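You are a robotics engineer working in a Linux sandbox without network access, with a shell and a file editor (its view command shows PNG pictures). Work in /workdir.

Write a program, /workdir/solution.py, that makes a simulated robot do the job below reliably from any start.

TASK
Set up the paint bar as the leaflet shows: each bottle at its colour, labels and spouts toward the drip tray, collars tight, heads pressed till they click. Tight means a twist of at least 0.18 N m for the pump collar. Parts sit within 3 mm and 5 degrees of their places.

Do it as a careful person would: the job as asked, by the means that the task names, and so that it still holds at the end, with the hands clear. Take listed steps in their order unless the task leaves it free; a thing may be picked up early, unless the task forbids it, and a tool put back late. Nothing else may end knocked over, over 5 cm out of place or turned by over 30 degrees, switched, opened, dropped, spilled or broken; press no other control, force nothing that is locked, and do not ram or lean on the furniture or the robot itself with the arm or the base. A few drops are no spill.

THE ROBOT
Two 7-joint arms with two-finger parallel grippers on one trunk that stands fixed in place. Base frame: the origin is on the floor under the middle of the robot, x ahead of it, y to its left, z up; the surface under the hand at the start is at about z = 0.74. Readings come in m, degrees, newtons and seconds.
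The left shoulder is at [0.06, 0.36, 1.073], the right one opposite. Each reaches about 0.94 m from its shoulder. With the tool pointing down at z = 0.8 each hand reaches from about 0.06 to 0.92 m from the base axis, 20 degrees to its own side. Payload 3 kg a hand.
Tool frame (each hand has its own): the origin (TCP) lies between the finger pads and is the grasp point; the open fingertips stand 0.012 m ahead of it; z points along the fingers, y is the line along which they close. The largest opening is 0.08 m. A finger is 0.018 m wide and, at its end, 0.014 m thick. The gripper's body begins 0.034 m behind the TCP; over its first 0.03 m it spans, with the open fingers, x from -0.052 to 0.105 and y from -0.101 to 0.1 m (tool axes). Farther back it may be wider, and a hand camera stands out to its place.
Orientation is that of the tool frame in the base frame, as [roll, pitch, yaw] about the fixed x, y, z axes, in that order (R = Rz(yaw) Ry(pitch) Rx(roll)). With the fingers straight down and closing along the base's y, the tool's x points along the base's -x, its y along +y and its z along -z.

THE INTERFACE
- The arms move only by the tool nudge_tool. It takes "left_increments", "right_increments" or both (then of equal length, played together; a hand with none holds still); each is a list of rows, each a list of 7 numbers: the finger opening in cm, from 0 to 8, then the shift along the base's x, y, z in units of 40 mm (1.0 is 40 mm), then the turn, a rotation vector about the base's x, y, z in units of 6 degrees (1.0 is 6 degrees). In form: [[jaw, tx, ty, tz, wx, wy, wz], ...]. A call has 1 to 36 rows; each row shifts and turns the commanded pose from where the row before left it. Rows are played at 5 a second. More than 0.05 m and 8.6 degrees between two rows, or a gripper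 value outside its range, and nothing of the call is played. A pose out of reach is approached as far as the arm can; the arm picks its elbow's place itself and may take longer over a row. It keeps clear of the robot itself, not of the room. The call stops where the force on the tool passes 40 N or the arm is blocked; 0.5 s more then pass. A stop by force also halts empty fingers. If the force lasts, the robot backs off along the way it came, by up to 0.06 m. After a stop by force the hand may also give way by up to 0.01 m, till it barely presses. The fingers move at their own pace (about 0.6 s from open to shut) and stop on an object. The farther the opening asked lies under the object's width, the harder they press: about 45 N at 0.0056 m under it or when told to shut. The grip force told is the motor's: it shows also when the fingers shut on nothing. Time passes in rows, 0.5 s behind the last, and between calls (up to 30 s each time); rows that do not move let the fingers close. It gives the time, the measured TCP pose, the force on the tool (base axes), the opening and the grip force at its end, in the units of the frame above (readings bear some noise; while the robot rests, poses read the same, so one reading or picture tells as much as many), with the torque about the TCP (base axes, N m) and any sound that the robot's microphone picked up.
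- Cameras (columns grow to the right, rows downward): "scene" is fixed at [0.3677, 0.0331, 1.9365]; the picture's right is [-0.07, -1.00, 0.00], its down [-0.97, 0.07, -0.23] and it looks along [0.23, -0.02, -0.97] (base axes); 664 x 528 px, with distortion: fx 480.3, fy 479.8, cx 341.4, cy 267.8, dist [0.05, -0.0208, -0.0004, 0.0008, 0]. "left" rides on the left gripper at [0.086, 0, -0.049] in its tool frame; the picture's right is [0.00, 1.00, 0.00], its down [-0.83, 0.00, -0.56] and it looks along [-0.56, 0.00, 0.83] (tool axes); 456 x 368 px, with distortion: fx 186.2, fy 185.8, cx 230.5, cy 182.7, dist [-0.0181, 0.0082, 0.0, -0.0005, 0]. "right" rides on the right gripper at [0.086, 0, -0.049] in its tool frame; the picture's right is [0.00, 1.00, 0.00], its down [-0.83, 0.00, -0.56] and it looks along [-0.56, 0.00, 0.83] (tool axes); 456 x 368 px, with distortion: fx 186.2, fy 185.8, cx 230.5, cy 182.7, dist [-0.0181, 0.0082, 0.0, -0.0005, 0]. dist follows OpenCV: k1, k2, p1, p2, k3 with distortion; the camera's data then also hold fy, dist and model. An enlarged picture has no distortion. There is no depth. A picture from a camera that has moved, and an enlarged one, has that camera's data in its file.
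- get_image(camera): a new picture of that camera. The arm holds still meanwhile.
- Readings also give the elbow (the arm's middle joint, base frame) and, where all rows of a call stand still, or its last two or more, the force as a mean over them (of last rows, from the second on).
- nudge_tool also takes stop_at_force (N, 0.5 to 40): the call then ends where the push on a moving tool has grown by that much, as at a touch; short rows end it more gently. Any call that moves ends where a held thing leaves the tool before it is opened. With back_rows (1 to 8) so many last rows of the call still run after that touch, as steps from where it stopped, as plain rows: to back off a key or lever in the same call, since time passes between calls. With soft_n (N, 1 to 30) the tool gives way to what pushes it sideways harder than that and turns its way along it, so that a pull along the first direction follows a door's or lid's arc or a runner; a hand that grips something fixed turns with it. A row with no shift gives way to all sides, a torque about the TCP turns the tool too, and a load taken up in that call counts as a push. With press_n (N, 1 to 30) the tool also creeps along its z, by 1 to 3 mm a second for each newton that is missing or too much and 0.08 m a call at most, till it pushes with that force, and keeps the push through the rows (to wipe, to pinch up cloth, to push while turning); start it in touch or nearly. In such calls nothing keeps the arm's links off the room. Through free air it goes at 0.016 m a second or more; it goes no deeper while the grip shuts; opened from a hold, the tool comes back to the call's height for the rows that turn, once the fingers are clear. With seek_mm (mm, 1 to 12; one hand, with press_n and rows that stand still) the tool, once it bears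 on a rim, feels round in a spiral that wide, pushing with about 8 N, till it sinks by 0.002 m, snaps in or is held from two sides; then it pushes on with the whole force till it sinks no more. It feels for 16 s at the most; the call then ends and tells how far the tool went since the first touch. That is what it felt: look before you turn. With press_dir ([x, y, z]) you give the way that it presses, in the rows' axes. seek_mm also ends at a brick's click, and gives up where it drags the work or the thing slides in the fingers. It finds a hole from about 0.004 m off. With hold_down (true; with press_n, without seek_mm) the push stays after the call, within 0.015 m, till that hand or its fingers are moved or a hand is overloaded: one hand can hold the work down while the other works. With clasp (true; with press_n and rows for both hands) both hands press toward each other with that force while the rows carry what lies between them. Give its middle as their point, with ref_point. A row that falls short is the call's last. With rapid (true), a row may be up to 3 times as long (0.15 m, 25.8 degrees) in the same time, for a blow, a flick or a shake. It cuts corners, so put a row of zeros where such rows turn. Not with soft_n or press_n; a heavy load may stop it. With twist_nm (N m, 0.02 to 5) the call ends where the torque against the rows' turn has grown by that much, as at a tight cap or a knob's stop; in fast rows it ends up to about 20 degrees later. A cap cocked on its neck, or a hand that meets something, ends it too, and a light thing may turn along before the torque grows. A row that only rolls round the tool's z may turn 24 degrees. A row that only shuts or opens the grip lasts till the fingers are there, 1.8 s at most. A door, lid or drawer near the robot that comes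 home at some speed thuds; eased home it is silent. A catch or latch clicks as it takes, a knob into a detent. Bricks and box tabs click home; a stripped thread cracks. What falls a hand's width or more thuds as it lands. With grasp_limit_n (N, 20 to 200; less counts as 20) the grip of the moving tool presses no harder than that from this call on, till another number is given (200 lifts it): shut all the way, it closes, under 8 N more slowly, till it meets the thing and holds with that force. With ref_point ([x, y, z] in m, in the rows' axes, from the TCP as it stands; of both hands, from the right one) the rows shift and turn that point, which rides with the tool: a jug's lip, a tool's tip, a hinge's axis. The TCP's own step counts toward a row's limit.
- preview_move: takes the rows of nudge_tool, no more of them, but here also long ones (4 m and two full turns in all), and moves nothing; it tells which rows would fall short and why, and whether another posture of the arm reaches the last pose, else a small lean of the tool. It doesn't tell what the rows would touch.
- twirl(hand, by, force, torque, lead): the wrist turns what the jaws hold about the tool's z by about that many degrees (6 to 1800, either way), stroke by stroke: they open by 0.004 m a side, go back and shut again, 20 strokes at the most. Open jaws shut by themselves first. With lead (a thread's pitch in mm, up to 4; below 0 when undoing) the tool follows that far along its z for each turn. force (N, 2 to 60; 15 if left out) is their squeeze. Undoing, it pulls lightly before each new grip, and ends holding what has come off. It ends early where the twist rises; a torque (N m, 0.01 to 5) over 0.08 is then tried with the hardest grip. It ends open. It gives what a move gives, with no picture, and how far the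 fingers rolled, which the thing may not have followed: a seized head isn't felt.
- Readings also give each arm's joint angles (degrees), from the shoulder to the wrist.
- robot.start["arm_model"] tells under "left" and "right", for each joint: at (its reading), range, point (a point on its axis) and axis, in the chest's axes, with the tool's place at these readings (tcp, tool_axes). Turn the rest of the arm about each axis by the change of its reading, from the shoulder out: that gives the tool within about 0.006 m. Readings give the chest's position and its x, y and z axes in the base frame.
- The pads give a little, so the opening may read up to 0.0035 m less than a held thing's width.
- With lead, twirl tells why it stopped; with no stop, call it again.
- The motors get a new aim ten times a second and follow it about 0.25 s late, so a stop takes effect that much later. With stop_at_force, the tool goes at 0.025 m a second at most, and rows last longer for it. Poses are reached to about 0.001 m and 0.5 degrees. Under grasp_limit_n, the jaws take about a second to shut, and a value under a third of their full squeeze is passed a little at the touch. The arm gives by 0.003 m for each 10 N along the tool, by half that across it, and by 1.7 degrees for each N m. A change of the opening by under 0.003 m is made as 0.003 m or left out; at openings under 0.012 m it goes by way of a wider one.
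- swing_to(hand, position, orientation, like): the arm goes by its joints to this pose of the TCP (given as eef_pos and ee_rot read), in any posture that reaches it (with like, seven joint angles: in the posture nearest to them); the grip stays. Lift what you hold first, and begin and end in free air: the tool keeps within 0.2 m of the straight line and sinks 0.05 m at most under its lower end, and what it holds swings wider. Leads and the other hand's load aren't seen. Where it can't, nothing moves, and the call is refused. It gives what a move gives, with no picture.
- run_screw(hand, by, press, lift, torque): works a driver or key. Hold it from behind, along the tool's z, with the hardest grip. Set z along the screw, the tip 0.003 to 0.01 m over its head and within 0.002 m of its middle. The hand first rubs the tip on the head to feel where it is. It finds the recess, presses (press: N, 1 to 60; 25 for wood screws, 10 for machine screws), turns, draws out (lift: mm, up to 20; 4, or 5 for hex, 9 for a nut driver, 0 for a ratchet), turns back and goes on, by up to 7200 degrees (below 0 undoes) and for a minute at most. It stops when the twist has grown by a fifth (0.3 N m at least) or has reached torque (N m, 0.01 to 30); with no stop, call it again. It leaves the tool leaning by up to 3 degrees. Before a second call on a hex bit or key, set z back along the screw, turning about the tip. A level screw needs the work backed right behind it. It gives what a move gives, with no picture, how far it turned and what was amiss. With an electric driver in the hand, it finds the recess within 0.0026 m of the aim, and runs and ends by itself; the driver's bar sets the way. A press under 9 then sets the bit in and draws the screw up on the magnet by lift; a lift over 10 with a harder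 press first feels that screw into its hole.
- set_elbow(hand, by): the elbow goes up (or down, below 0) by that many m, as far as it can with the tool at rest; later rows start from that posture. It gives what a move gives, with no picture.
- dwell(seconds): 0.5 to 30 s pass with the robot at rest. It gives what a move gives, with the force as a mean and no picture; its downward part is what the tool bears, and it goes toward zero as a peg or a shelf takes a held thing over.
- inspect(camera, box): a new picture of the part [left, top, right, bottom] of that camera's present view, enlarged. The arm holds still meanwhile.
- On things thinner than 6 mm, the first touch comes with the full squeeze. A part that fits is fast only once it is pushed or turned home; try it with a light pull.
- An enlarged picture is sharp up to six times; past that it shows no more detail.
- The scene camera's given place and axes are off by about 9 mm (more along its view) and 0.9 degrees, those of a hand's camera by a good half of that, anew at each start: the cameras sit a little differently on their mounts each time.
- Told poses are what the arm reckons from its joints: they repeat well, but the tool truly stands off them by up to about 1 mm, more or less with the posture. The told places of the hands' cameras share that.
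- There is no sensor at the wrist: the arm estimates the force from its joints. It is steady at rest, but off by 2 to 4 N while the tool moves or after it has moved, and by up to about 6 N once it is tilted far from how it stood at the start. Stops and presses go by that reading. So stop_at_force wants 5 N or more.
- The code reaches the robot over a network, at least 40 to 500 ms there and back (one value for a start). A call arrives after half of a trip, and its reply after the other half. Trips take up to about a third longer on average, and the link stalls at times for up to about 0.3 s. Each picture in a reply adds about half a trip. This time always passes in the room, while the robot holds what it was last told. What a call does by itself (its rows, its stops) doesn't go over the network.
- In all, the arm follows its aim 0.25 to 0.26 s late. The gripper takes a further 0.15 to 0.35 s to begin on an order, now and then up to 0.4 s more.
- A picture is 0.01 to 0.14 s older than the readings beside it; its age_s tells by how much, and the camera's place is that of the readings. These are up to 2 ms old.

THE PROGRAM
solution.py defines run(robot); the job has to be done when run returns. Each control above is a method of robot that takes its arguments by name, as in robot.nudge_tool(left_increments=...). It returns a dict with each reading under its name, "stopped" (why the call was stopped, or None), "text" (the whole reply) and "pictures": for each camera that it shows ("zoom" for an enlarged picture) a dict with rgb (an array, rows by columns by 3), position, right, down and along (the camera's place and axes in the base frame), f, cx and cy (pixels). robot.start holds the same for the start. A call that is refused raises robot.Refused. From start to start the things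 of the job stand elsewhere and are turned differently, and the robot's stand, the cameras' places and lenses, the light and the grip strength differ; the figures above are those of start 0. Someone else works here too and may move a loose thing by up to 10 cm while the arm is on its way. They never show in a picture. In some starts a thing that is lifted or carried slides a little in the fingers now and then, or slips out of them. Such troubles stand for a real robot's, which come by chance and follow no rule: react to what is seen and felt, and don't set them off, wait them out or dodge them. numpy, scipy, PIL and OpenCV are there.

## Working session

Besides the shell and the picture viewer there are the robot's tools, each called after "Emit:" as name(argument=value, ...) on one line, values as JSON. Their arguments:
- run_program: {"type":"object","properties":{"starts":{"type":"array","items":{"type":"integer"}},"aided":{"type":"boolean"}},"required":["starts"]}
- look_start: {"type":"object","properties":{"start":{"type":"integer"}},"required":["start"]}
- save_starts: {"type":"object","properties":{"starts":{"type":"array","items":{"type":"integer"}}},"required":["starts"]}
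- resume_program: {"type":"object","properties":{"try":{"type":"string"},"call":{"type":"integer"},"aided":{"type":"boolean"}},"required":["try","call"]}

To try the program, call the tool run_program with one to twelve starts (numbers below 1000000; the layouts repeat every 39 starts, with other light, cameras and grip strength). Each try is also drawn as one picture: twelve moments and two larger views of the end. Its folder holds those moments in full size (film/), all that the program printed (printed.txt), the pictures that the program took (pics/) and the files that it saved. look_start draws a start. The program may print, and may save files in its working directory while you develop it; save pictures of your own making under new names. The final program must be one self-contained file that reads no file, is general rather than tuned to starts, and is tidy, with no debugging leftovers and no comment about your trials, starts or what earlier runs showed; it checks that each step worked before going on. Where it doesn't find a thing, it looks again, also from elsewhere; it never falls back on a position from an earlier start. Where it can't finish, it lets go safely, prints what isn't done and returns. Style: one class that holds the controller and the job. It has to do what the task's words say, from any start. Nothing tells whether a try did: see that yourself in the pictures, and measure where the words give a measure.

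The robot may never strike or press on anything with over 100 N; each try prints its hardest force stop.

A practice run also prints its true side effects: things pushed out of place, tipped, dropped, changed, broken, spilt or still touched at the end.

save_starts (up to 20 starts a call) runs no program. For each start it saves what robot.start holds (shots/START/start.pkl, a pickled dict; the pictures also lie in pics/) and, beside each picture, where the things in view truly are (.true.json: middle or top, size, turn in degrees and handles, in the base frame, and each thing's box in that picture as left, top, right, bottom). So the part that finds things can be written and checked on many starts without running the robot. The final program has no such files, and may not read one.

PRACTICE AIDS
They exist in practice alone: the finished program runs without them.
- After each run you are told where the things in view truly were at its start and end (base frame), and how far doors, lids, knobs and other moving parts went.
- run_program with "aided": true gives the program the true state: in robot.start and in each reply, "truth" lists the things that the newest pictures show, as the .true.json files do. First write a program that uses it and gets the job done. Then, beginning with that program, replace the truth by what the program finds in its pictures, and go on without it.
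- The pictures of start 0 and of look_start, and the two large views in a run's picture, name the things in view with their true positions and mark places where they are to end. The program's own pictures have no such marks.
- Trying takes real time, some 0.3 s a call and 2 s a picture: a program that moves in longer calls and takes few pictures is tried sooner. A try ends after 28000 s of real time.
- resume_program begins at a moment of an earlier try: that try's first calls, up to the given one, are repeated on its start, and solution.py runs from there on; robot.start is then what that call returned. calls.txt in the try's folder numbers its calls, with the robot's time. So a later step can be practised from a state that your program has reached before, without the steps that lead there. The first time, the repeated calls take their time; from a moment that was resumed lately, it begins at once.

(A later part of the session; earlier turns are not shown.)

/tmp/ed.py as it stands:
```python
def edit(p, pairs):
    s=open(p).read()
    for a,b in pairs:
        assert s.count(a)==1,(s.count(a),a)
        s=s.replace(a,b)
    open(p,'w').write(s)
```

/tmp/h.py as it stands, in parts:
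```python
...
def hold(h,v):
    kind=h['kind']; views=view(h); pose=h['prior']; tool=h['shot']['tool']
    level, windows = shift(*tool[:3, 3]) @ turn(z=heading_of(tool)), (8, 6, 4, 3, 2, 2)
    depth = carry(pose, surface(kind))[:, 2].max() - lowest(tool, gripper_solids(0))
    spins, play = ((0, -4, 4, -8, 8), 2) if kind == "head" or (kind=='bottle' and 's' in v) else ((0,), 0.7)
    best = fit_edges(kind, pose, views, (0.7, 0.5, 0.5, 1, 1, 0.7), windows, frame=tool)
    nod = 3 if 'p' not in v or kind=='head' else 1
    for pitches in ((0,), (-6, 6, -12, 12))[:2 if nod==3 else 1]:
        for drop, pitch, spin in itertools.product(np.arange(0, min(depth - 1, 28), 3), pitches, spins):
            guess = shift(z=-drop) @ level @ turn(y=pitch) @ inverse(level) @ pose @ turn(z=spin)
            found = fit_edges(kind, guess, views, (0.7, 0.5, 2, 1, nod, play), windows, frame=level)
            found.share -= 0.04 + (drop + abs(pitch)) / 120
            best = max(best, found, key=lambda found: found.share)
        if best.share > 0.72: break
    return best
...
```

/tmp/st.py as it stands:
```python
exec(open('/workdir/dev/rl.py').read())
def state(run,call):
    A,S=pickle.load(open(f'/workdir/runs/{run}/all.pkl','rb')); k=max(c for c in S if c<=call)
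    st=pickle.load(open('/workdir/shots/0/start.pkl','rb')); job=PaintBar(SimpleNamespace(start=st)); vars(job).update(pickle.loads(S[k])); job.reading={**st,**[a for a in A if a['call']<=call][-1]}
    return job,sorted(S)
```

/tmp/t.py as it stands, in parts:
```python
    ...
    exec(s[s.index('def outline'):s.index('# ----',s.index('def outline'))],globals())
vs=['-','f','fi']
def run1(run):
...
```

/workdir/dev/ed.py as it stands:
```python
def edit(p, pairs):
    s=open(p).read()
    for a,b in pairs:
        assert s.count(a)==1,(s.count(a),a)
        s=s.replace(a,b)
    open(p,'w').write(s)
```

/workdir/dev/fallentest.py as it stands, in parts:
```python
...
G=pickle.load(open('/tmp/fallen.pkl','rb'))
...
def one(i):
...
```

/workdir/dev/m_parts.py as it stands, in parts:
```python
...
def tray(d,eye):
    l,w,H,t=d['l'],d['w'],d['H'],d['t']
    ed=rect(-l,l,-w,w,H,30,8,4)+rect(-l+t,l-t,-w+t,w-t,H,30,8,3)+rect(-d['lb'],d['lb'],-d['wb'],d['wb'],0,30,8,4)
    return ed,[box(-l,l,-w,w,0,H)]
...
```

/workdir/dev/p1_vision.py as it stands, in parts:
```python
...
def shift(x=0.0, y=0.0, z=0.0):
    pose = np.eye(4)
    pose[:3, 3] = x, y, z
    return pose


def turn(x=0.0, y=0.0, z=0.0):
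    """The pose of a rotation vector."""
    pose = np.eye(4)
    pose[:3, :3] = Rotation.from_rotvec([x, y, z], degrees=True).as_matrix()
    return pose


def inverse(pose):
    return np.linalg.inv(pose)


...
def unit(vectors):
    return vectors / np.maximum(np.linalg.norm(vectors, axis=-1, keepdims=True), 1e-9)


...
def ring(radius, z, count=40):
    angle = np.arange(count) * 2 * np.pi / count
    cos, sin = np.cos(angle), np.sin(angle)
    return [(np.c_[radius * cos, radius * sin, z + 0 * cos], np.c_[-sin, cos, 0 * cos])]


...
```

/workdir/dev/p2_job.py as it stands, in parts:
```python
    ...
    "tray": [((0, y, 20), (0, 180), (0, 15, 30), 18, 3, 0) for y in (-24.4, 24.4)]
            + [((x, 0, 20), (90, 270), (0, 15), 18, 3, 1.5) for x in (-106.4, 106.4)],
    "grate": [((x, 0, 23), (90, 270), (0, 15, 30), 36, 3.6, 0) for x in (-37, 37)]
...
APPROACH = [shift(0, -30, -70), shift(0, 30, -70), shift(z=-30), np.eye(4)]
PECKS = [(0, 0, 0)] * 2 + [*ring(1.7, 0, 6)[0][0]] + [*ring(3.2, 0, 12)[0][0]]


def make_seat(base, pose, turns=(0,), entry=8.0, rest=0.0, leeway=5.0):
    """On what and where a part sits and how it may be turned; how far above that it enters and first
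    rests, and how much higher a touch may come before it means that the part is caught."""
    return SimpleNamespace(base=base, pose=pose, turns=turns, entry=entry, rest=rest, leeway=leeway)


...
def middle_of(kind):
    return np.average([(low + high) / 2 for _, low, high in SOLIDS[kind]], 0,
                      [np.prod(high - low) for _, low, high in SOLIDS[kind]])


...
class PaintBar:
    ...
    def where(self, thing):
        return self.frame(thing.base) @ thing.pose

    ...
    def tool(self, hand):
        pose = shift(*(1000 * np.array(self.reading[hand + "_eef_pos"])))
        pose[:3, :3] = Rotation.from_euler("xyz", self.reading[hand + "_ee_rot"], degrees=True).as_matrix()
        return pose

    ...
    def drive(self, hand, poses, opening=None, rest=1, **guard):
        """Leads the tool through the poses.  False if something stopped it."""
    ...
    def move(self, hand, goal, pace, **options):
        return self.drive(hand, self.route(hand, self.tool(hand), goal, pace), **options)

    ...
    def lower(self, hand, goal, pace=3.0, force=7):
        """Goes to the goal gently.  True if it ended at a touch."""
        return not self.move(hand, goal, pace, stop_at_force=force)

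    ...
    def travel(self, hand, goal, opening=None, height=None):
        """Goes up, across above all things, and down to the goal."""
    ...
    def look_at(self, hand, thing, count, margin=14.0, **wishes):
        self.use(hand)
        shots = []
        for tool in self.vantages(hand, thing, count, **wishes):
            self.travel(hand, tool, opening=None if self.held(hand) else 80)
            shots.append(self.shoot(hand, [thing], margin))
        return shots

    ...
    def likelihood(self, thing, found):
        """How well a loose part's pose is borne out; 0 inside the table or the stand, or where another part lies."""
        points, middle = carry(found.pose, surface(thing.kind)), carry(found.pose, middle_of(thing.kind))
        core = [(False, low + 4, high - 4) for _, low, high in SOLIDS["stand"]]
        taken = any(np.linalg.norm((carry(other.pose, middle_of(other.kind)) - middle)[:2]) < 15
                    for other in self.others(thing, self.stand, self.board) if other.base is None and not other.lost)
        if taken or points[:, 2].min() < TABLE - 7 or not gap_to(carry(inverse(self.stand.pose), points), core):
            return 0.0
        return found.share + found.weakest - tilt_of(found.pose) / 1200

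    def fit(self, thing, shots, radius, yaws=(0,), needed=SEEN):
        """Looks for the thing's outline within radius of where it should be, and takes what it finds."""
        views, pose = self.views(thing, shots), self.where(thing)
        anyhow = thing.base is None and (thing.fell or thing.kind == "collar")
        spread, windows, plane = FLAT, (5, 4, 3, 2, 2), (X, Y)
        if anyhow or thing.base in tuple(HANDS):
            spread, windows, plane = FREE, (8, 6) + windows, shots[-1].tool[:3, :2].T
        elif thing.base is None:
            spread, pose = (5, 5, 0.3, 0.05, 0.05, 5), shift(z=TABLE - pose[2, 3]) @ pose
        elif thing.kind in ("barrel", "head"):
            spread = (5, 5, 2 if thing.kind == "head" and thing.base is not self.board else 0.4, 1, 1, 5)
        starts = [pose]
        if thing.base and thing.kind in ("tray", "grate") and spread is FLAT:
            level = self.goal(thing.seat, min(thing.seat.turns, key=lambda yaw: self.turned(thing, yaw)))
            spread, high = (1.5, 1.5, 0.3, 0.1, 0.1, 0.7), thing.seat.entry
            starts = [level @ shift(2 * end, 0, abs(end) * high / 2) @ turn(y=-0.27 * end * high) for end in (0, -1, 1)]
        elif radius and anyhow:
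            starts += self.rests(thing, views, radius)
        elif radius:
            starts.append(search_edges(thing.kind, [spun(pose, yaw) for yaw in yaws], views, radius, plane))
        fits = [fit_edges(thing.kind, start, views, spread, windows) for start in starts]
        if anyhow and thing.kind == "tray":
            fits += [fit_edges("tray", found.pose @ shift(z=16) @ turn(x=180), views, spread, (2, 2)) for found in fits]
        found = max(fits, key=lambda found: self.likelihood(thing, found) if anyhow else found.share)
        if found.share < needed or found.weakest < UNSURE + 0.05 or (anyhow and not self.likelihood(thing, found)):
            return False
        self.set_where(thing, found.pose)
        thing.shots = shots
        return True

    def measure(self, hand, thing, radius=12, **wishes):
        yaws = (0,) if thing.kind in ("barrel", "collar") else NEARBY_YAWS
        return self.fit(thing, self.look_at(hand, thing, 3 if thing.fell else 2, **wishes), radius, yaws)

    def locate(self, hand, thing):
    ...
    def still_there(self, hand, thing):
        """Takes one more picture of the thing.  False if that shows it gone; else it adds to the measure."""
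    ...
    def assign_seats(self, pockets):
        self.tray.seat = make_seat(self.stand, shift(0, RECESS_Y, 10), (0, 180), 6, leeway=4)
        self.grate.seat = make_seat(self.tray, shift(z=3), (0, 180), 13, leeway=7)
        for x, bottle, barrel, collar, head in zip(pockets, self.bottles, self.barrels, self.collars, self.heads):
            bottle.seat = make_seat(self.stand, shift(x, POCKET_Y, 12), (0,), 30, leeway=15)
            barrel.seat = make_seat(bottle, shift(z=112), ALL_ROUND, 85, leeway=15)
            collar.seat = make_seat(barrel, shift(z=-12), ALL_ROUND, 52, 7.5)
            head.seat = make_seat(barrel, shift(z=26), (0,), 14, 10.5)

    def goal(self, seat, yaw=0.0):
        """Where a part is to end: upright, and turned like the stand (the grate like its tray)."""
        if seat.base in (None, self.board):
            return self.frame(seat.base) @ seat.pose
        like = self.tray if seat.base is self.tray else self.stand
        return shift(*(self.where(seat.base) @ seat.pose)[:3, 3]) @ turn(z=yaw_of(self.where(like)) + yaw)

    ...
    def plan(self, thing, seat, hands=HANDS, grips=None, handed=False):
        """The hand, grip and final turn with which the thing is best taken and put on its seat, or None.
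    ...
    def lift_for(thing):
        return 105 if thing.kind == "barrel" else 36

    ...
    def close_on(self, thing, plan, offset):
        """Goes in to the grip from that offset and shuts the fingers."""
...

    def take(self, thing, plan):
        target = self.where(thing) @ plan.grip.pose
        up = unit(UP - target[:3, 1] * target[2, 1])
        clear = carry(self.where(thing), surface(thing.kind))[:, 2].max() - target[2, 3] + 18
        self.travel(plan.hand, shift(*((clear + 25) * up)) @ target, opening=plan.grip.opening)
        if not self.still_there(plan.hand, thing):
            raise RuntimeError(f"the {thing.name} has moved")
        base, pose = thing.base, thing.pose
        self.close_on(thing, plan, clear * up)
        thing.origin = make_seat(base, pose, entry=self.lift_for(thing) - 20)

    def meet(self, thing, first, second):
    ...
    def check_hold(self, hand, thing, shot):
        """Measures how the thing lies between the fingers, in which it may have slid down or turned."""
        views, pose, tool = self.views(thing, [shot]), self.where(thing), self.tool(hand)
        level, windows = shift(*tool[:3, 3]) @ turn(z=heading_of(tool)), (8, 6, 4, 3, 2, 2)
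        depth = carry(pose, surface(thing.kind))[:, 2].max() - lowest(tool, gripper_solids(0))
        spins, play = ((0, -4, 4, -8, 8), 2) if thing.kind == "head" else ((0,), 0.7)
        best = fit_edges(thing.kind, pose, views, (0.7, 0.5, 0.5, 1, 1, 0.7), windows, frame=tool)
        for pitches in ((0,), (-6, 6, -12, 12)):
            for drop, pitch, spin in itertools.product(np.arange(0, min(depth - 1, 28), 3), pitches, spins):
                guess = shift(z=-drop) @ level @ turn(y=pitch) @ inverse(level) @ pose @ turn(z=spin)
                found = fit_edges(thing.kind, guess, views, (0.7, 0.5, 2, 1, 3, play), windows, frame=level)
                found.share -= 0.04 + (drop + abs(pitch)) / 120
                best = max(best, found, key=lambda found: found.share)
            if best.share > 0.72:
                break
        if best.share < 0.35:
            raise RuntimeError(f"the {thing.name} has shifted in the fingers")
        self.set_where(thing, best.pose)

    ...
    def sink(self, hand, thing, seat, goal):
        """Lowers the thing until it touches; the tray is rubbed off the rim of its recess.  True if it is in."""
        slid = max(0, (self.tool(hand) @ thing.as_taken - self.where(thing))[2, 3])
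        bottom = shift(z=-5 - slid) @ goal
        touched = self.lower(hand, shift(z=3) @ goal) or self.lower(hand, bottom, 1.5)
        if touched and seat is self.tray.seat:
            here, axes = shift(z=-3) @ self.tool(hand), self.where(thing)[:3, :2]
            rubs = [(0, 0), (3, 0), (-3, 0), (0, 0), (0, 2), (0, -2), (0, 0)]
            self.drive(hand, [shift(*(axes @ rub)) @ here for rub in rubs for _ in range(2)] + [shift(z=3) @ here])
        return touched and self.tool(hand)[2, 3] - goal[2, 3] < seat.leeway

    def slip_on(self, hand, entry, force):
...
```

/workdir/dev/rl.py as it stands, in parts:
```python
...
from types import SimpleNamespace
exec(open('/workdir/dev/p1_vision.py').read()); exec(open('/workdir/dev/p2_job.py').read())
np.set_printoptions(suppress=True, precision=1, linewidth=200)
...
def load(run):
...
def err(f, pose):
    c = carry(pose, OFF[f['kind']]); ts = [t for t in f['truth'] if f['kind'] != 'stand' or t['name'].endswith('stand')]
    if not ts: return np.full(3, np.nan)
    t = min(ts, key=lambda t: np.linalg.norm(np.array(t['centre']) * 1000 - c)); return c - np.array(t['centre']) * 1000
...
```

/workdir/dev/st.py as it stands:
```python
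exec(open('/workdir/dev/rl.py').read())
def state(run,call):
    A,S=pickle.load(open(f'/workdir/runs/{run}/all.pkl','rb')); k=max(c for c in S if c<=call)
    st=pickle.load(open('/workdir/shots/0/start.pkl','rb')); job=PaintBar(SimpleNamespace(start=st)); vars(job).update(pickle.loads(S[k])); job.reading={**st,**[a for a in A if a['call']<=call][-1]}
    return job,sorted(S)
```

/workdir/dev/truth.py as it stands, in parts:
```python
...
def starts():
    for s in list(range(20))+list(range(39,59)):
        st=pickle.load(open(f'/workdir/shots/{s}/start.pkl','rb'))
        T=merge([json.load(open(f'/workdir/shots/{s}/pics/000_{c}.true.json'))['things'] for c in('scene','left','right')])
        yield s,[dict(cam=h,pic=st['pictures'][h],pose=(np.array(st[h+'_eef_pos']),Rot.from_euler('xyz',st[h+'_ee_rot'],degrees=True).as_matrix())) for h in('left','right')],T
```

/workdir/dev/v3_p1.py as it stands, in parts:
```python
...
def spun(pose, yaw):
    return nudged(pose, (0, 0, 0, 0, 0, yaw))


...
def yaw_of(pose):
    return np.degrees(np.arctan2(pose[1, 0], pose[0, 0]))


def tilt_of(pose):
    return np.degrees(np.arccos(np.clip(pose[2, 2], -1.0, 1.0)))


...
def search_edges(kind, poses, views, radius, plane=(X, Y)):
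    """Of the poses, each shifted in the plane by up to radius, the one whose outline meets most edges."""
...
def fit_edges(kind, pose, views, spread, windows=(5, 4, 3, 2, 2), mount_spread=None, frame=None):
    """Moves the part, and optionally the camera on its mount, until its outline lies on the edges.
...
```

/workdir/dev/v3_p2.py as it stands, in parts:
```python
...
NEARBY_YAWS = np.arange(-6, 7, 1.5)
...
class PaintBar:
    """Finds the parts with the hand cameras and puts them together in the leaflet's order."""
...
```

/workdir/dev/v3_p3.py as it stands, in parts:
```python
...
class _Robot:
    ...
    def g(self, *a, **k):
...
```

```bash
cd /workdir; sed -e "s/vs=\['-','f','fi'\]/vs=['-','2','f2']/" -e "s/^            b=max/            if '2' in v and len(g)!=3: starts.append(search_edges('tray',[spun(starts[-1],y\/4) for y in NEARBY_YAWS],views,4))\n            b=max/" /tmp/t.py > /tmp/t2.py; python3 /tmp/t2.py | grep -v True; cat > /tmp/a.py <<'E'
exec(open('/workdir/dev/rl.py').read())
F,shot,shots=load('027_start9'); f=F[22]; V=f['V']()
for p in (f['prior'],f['result']):
    r=fit_edges('tray',p,V,*f['args'][0]); print(err(f,p),yaw_of(p),err(f,r.pose),yaw_of(r.pose),r.share)
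    q=search_edges('tray',[spun(p,y/4) for y in NEARBY_YAWS],V,4); r=fit_edges('tray',q,V,*f['args'][0]); print('  fine',err(f,q),yaw_of(q),err(f,r.pose),yaw_of(r.pose),r.share)
E
python3 /tmp/a.py
python3 dev/fallen.py 024 025 026 027; cat > /tmp/u.py <<'E'
exec(open('/workdir/dev/fallentest.py').read().split("if __name__")[0])
L=PaintBar.likelihood
def two(i):
    log=[]
    def l(self,t,f): v=L(self,t,f); log.append((v+tilt_of(f.pose)/1200 if v else 0,tilt_of(f.pose))); return v
    PaintBar.likelihood=l; r=one(i); return r,[max([x for x in log if (x[1]>120)==k]+[(0,0)]) for k in (False,True)]
idx=[i for i,g in enumerate(G) if g['kind']=='tray']
with mp.Pool(2) as P: R=P.map(two,idx,1)
for (i,ok,e,tilt,dt,_),(a,b) in R: print(G[i]['run'],G[i]['n'],'true tilt',G[i]['t']['tilt'],'z',G[i]['t']['foot_top_z'][0],'dist %.0f'%np.linalg.norm(np.array(G[i]['t']['centre'])[:2]*1000-G[i]['mid'][:2]),ok,e,'up %.2f@%.0f down %.2f@%.0f'%(*a,*b))
E
time python3 /tmp/u.py
```

```text
False 29 - [0.58, 0.65, 0.16, 0.27, 0.95, 0.86] [1.4, 2.8, 0.3, 0.5] [0.85, 0.62]
False 29 2 [0.58, 0.65, 0.16, 0.27, 0.95, 0.86] [1.4, 2.8, 0.3, 0.5] [0.85, 0.62]
False 29 f2 [0.54, 0.9, 0.16, 0.27, 0.95, 0.87] [1.2, 3.3, 0.3, 0.6] [0.86, 0.63]
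023_start16 | 27 | False | 0 | 0.748 | [-0.51, -2.82, 0.16, -0.07, 0.92, 0.81] | [-0.51, -2.82, 0.16, -0.07, 0.92, 0.81] | [-0.46, -2.83, 0.19, -0.07, 0.86, 0.82]
027_start9 | 21 | False | 0 | 0.748 | [-0.87, -0.07, 0.24, -0.43, 0.85, 0.63] | [-0.87, -0.07, 0.24, -0.43, 0.85, 0.64] | [-1.21, -3.29, 0.19, -0.4, 0.91, 0.75]
[ 1.  -0.4 -0. ] 82.117518762374 [ 0.6 -0.2  0.1] 82.98329717215157 0.6404109589041096
  fine [ 0.2 -0.  -0. ] 81.742518762374 [-0.9 -0.1  0.2] 81.56817677076467 0.8493150684931506
[ 0.7 -0.2  0.1] 82.96967336128603 [ 0.6 -0.2  0.2] 82.98406573774845 0.6267123287671232
  fine [0.3 0.2 0.1] 82.21967336128601 [-0.9 -0.1  0.3] 81.57667316317357 0.8424657534246576
Counter({('collar', np.True_): 97, ('head', np.True_): 37, ('grate', np.True_): 27, ('tray', np.True_): 25, ('tray', np.False_): 19, ('bottle', np.True_): 14, ('collar', np.False_): 2, ('grate', np.False_): 1})
025_start1 67 true tilt 0 z 0.74 dist 2 True [-0.7 -0.1  0.4] up 1.95@0 down 1.94@180
025_start1 76 true tilt 0 z 0.74 dist 4 True [-0.3 -0.1  0.4] up 1.92@0 down 1.92@180
025_start7 59 true tilt 0 z 0.74 dist 2 True [-0.4 -0.1 -0.2] up 1.96@0 down 1.93@178
025_start7 66 true tilt 0 z 0.74 dist 36 True [-0.8  0.2  0.1] up 1.85@0 down 1.93@179
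025_start7 73 true tilt 0 z 0.74 dist 36 True [-0.4  0.2 -0.8] up 1.87@0 down 1.92@178
025_start7 80 true tilt 0 z 0.74 dist 203 False [-90.  182.4  18.5] up 1.00@90 down 0.91@138
025_start7 89 true tilt 0 z 0.74 dist 200 False [-88.2 179.9  18.5] up 0.78@25 down 0.67@155
025_start7 96 true tilt 0 z 0.74 dist 206 False [-89.  185.9  18.5] up 0.98@18 down 0.83@161
025_start7 109 true tilt 0 z 0.74 dist 201 False [-89.2 179.9  18.5] up 0.82@29 down 0.00@179
025_start7 116 true tilt 0 z 0.74 dist 205 False [-89.2 184.3  18.5] up 0.49@91 down 0.00@179
025_start7 129 true tilt 0 z 0.74 dist 205 False [-88.8 184.3  18.5] up 0.96@89 down 1.06@140
025_start7 136 true tilt 0 z 0.74 dist 199 False [-89.2 177.5  18.5] up 1.07@26 down 0.97@155
025_start7 145 true tilt 0 z 0.74 dist 198 False [-84.  179.8  18.5] up 0.94@28 down 0.00@178
025_start7 152 true tilt 0 z 0.74 dist 206 False [-93.6 183.8  18.5] up 1.11@90 down 0.00@178
025_start7 161 true tilt 0 z 0.74 dist 206 False [-85.2 187.9  18.5] up 0.91@11 down 0.75@172
025_start7 168 true tilt 0 z 0.74 dist 209 False [-88.  189.5  18.5] up 0.00@91 down 0.00@177
025_start7 181 true tilt 0 z 0.74 dist 209 False [-77.7 194.1  18.5] up 1.03@46 down 1.06@135
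025_start7 188 true tilt 0 z 0.74 dist 196 True [-70.4 173.   14.1] up 1.14@45 down 1.08@134
025_start7 223 true tilt 0 z 0.74 dist 2 True [-0.6  0.2  0. ] up 1.93@0 down 1.94@179
025_start7 232 true tilt 0 z 0.74 dist 3 True [-1.1 -0.   1.3] up 1.79@2 down 1.56@180
025_start7 239 true tilt 0 z 0.74 dist 5 True [-0.3  0.2 -0.4] up 1.93@0 down 1.54@179
026_start12 61 true tilt 11 z 0.74 dist 2 True [ 2.3 -0.6 -0.5] up 1.66@9 down 1.66@168
026_start12 70 true tilt 11 z 0.74 dist 4 True [-1.3 -0.2  0.8] up 1.71@10 down 1.91@170
026_start14 53 true tilt 0 z 0.782 dist 31 True [-1.1 -0.1  0. ] up 1.93@0 down 1.88@179
026_start14 62 true tilt 0 z 0.782 dist 49 True [-37.3 -37.7 -34. ] up 0.94@0 down 1.42@178
026_start14 71 true tilt 0 z 0.782 dist 52 True [-38.6 -42.5 -30.6] up 1.12@1 down 1.28@179
026_start14 82 true tilt 0 z 0.782 dist 51 True [-28.8 -48.6 -25.9] up 1.17@5 down 1.41@175
026_start14 93 true tilt 0 z 0.782 dist 54 True [-33.3 -42.8 -26.8] up 1.09@89 down 1.20@178
026_start14 102 true tilt 0 z 0.782 dist 54 False [-36.9 -39.1 -23.5] up 0.92@3 down 1.05@177
026_start14 113 true tilt 0 z 0.782 dist 49 False [-33.6 -35.9 -23.5] up 0.82@92 down 0.00@176
026_start2 61 true tilt 0 z 0.74 dist 6 True [-0.2  0.1  0.2] up 1.91@1 down 1.79@178
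026_start2 70 true tilt 0 z 0.74 dist 2 True [-0.3  0.1  0. ] up 1.76@0 down 1.57@180
026_start3 61 true tilt 0 z 0.74 dist 8 True [-0.2  0.5 -0.4] up 1.69@0 down 1.58@179
026_start3 70 true tilt 0 z 0.74 dist 2 True [-0.3  0.8 -0.3] up 1.84@1 down 1.92@179
026_start6 61 true tilt 0 z 0.74 dist 3 True [-0.3  0.3  0.1] up 1.89@0 down 1.94@178
026_start6 70 true tilt 0 z 0.74 dist 6 True [-0.6  0.4  0.8] up 1.76@1 down 1.56@175
026_start9 53 true tilt 180 z 0.74 dist 1 True [-0.2  0.8  3.4] up 1.09@2 down 1.68@177
026_start9 62 true tilt 180 z 0.74 dist 2 True [-0.4  0.2  0. ] up 1.19@3 down 1.92@178
027_start19 68 true tilt 2 z 0.75 dist 1 True [-0.2  0.5  1.9] up 1.73@2 down 1.94@178
027_start19 90 true tilt 2 z 0.75 dist 1 True [-0.5  0.6  0.5] up 1.87@2 down 1.85@178
027_start46 53 true tilt 0 z 0.75 dist 1 True [ 0.2  0.7 -0.2] up 1.76@1 down 1.54@180
027_start46 75 true tilt 0 z 0.75 dist 2 True [-0.5  0.5 -0. ] up 1.78@0 down 1.56@180
027_start52 61 true tilt 0 z 0.74 dist 0 True [-0.1 -0.2  0.2] up 1.97@0 down 1.94@179
027_start52 83 true tilt 0 z 0.74 dist 0 True [0.  0.1 0.1] up 1.91@0 down 1.94@180
real	4m17.003s
user	8m8.624s
sys	0m2.470s
```

```bash
cd /workdir; cat > /tmp/e.py <<'E'
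exec(open('/workdir/dev/ed.py').read())
edit('/workdir/dev/p2_job.py',[
("(90, 270), (0, 15), 18, 3, 1.5) for x in (-106.4, 106.4)]","(90, 270), (0, 15), 18, 3, 4) for x in (-106.4, 106.4)]"),
("""PECKS = [(0, 0, 0)] * 2 + [*ring(1.7, 0, 6)[0][0]] + [*ring(3.2, 0, 12)[0][0]]
""","""PECKS = [(0, 0, 0)] * 2 + [*ring(1.7, 0, 6)[0][0]] + [*ring(3.2, 0, 12)[0][0]]

# Shifts along a part's x and y, and turns, that work it off the rim of its recess.
RUBS = {"tray": [(3, 0, 0), (-3, 0, 0), (0, 0, 0), (0, 2, 0), (0, -2, 0)],
        "bottle": [(x, y, yaw) for yaw in (3, -3, 0) for x, y in ((1.5, 0), (0, 1.5), (-1.5, 0), (0, -1.5))]}
"""),
("""        return found.share + found.weakest - tilt_of(found.pose) / 1200
""","""        return found.share + found.weakest - tilt_of(found.pose) / (450 if thing.kind == "tray" else 1200)
"""),
("""            starts.append(search_edges(thing.kind, [spun(pose, yaw) for yaw in yaws], views, radius, plane))
""","""            slides = 2 * radius * np.arange(-3, 4) if thing.kind in ("tray", "grate") else (0,)
            poses = [spun(pose @ shift(x), yaw) for x in slides for yaw in yaws]
            rough = search_edges(thing.kind, poses, views, radius, plane)
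            starts += [rough, search_edges(thing.kind, [spun(rough, yaw / 4) for yaw in yaws], views, 4, plane)]
"""),
("make_seat(barrel, shift(z=26), (0,), 14, 10.5)","make_seat(barrel, shift(z=27.5), (0,), 12.5, 9)"),
("""    def take(self, thing, plan):
        target = self.where(thing) @ plan.grip.pose
""","""    def take(self, thing, plan):
        \"\"\"Looks once more from above the grip, far enough ahead to see a tray's end, and takes the thing.\"\"\"
        target = self.where(thing) @ plan.grip.pose
"""),
("""        self.travel(plan.hand, shift(*((clear + 25) * up)) @ target, opening=plan.grip.opening)
        if not self.still_there(plan.hand, thing):
            raise RuntimeError(f"the {thing.name} has moved")
        base, pose = thing.base, thing.pose
        self.close_on(thing, plan, clear * up)
        thing.origin = make_seat(base, pose, entry=self.lift_for(thing) - 20)
""","""        ahead = 36 * unit(target[:3, 0] * (1, 1, 0)) if thing.kind == "tray" else 0
        self.travel(plan.hand, shift(*((clear + 25) * up + ahead)) @ target, opening=plan.grip.opening)
        thing.lost = True
        if not self.still_there(plan.hand, thing):
            raise RuntimeError(f"the {thing.name} has moved")
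        base, pose = thing.base, thing.pose
        self.close_on(thing, plan, clear * up)
        thing.origin, thing.lost = make_seat(base, pose, entry=self.lift_for(thing) - 20), False
"""),
("""        spins, play = ((0, -4, 4, -8, 8), 2) if thing.kind == "head" else ((0,), 0.7)
""","""        spins, play = ((0, -4, 4, -8, 8), 2) if thing.kind in ("bottle", "head") else ((0,), 0.7)
"""),
("""        for pitches in ((0,), (-6, 6, -12, 12)):
""","""        nod, tips = (1, ()) if thing.kind == "tray" else (3, (-6, 6, -12, 12))
        for pitches in ((0,), tips):
"""),
("(0.7, 0.5, 2, 1, 3, play), windows, frame=level)","(0.7, 0.5, 2, 1, nod, play), windows, frame=level)"),
("found.share -= 0.04 + (drop + abs(pitch)) / 120","found.share -= 0.04 + (drop + abs(pitch) + abs(spin)) / 120"),
('''        """Lowers the thing until it touches; the tray is rubbed off the rim of its recess.  True if it is in."""
        slid = max(0, (self.tool(hand) @ thing.as_taken - self.where(thing))[2, 3])
        bottom = shift(z=-5 - slid) @ goal
        touched = self.lower(hand, shift(z=3) @ goal) or self.lower(hand, bottom, 1.5)
        if touched and seat is self.tray.seat:
            here, axes = shift(z=-3) @ self.tool(hand), self.where(thing)[:3, :2]
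            rubs = [(0, 0), (3, 0), (-3, 0), (0, 0), (0, 2), (0, -2), (0, 0)]
            self.drive(hand, [shift(*(axes @ rub)) @ here for rub in rubs for _ in range(2)] + [shift(z=3) @ here])
        return touched and self.tool(hand)[2, 3] - goal[2, 3] < seat.leeway
''','''        """Lowers the thing until it touches, rubbing it off a rim of the stand if need be.  True if it is in."""
        def touches():
            near = shift(z=3) @ goal
            return (self.tool(hand)[2, 3] > near[2, 3] and self.lower(hand, near)) or self.lower(hand, bottom, 1.5)

        def caught():
            return self.tool(hand)[2, 3] - goal[2, 3] > seat.leeway

        bottom = shift(z=-8 - max(0, (self.tool(hand) @ thing.as_taken - self.where(thing))[2, 3])) @ goal
        touched = touches()
        if touched and seat.base is self.stand and (thing is self.tray or caught()):
            here = shift(z=-3) @ self.where(thing)
            poses = [here @ shift(x, y) @ turn(z=yaw) for x, y, yaw in [(0, 0, 0), *RUBS[thing.kind], (0, 0, 0)]]
            self.drive(hand, [pose @ inverse(thing.pose) for pose in poses for _ in range(2)])
            self.move(hand, shift(z=2) @ self.tool(hand), 3)
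            touched = touches()
        return touched and not caught()
'''),
])
E
python3 /tmp/e.py; cat dev/build.sh; dev/build.sh; awk 'length>120' dev/p1_vision.py dev/p2_job.py
sed -i 's/found.share -= 0.04 + (drop + abs(pitch)) \/ 120/found.share -= 0.04 + (drop + abs(pitch) + abs(spin)*("k" in v)) \/ 120/' /tmp/h.py; python3 /tmp/h.py bottle ps sk; python3 /tmp/h.py head - k
```

```text
#!/bin/bash
cd /workdir; if [ "$1" = final ]; then cat dev/p1_vision.py dev/p2_job.py > solution.py; else cat dev/p1_vision.py dev/p2_job.py dev/p3_dev.py > solution.py; fi; python3 -m py_compile solution.py && wc -l solution.py
1830 solution.py
prior [0.51, 0.5, 0.61, 0.94, 0.28]
ps [0.49, 0.49, 0.49, 0.69, 0.42, 0.88] max [1.2, 1.3, 1.3, 3.1, 0.9, 1.0] min q 0.74
sk [0.49, 0.48, 0.65, 0.5, 0.43, 0.87] max [1.2, 1.3, 4.2, 1.5, 1.0, 1.0] min q 0.7
023_start5 | 82 | [-0.2 -0.3 -0.7  0.4  0.4] | [-0.2 -1.2 -0.3  3.1  0.6  0.8] | [-0.5 -0.7 -0.5  0.5  0.2  0.8]
027_start12 | 76 | [-0.2 -0.3  0.1 -0.4  0.3] | [-0.6  0.4 -0.  -1.9  0.2  0.8] | [-0.6  0.1  0.1 -0.3  0.1  0.8]
027_start56 | 93 | [ 0.1 -0.4  0.3  0.4  0.1] | [ 0.4 -0.1  0.1  2.2  0.2  0.9] | [ 0.4 -0.4  0.2  0.3  0.1  0.9]
027_start9 | 127 | [-0.7  0.6 -0.8  0.4  0.2] | [-0.1 -0.3 -0.6  0.5  0.4  0.7] | [ 0.5 -0.1 -4.2  0.4  1.   0.7]
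prior [1.01, 0.95, 2.01, 2.4, 2.55]
- [0.56, 0.57, 0.61, 0.53, 0.9, 0.86] max [1.7, 1.4, 1.6, 2.0, 2.8, 1.0] min q 0.67
k [0.56, 0.57, 0.61, 0.53, 0.9, 0.85] max [1.7, 1.4, 1.6, 2.0, 2.8, 1.0] min q 0.63
025_start46 | 194 | [ 2.4  1.  -1.7  5.5  0.4] | [-0.4  0.9 -1.6  0.   2.8  0.8] | [-0.4  0.9 -1.6  0.   2.8  0.7]
025_start52 | 223 | [ -1.5  -1.    9.    0.6 -14.7] | [ 0.6  0.5 -0.4  0.6 -2.6  0.7] | [ 0.6  0.5 -0.4  0.6 -2.6  0.7]
025_start7 | 555 | [-2.9 -1.   1.1 -7.2 -0.8] | [-0.6 -0.3 -1.3 -1.1  2.7  0.8] | [-0.6 -0.3 -1.3 -1.1  2.7  0.8]
027_start19 | 262 | [ 0.4 -0.6 -1.2  1.2 -0.8] | [ 0.3  0.8 -0.7 -2.  -0.6  0.7] | [ 0.3  0.8 -0.7 -2.  -0.6  0.7]
027_start52 | 381 | [ -1.2  -0.7   9.4  -0.6 -14.9] | [ 1.1  0.2 -0.5 -0.2 -2.8  0.7] | [ 1.1  0.2 -0.5 -0.2 -2.8  0.7]
```

```bash
cd /workdir; cat > /tmp/e.py <<'E'
exec(open('/workdir/dev/ed.py').read())
edit('/workdir/dev/p2_job.py',[
("""            slides = 2 * radius * np.arange(-3, 4) if thing.kind in ("tray", "grate") else (0,)
""","""            slides = 2 * radius * np.arange(-3, 4) if thing.kind in ("tray", "grate") and not thing.base else (0,)
""")])
E
python3 /tmp/e.py; dev/build.sh; cat > /tmp/a.py <<'E'
exec(open('/workdir/dev/st.py').read()); import time
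F,shot,shots=load('027_start9')
for n,call,r in ((55,123,12),(57,123,16),(48,111,12),(21,51,12)):
    job,_=state('027_start9',call); f=F[n]; th=job.grate if f['kind']=='grate' else job.tray
    S=[shot(v[0]) for v in f['views']]
    for s in S: s.loads=[]; s.grippers=[]
    t0=time.time(); ok=job.fit(th,S,r,NEARBY_YAWS); print(n,ok,err(f,job.where(th)),yaw_of(job.where(th)),time.time()-t0)
E
python3 /tmp/a.py
```

```text
1830 solution.py
55 True [-4.4 -8.8  0.5] 46.90012556293836 0.492290735244751
57 True [-22.3 -23.3   0.5] 45.75035617829203 0.443650484085083
48 True [-1.   0.7  0.4] 44.920996513552915 0.47797536849975586
21 True [-0.9 -0.1  0.2] 81.56817677076467 0.33483147621154785
```

```bash
cd /workdir; cat > /tmp/e.py <<'E'
exec(open('/workdir/dev/ed.py').read())
edit('/workdir/dev/p2_job.py',[
("""        yaws = (0,) if thing.kind in ("barrel", "collar") else NEARBY_YAWS
        return self.fit(thing, self.look_at(hand, thing, 3 if thing.fell else 2, **wishes), radius, yaws)
""","""        \"\"\"Finds the thing near where it should be, in new pictures if it lay off their middle.\"\"\"
        yaws = (0,) if thing.kind in ("barrel", "collar") else NEARBY_YAWS
        for _ in range(3):
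            before = self.where(thing)
            if not self.fit(thing, self.look_at(hand, thing, 3 if thing.fell else 2, **wishes), radius, yaws):
                break
            if np.linalg.norm((self.where(thing) - before) @ [*middle_of(thing.kind), 1]) < 12:
                return True
        return False
""")])
E
python3 /tmp/e.py; dev/build.sh; awk 'length>120' dev/p1_vision.py dev/p2_job.py; cat dev/sum.py
```

```text
1837 solution.py
import sys,re,glob
for d in sorted(glob.glob(f'/workdir/runs/{sys.argv[1]}_start*'), key=lambda d:int(d.split('start')[1])):
    L=open(d+'/out.txt').read().split('\n'); print('==',d.split('/')[-1], L[-2].strip()); cur=''
    for l in L:
        if re.search(r'install |shift_stand',l): cur=' '.join(l.split()[2:5])
        m=re.search(r'hold moved \[(.*)\]',l)
        big=m and max(abs(float(v)) for v in m.group(1).split())>1.5
        if '!!' in l or 'SHORT' in l or 'joints' in l or 'Traceback' in l or big or ('heard' in l and 'snap' not in l) or ('survey' in l and not l.startswith('  0')): print(f'  [{cur}]',' '.join(l.split())[:150])
```

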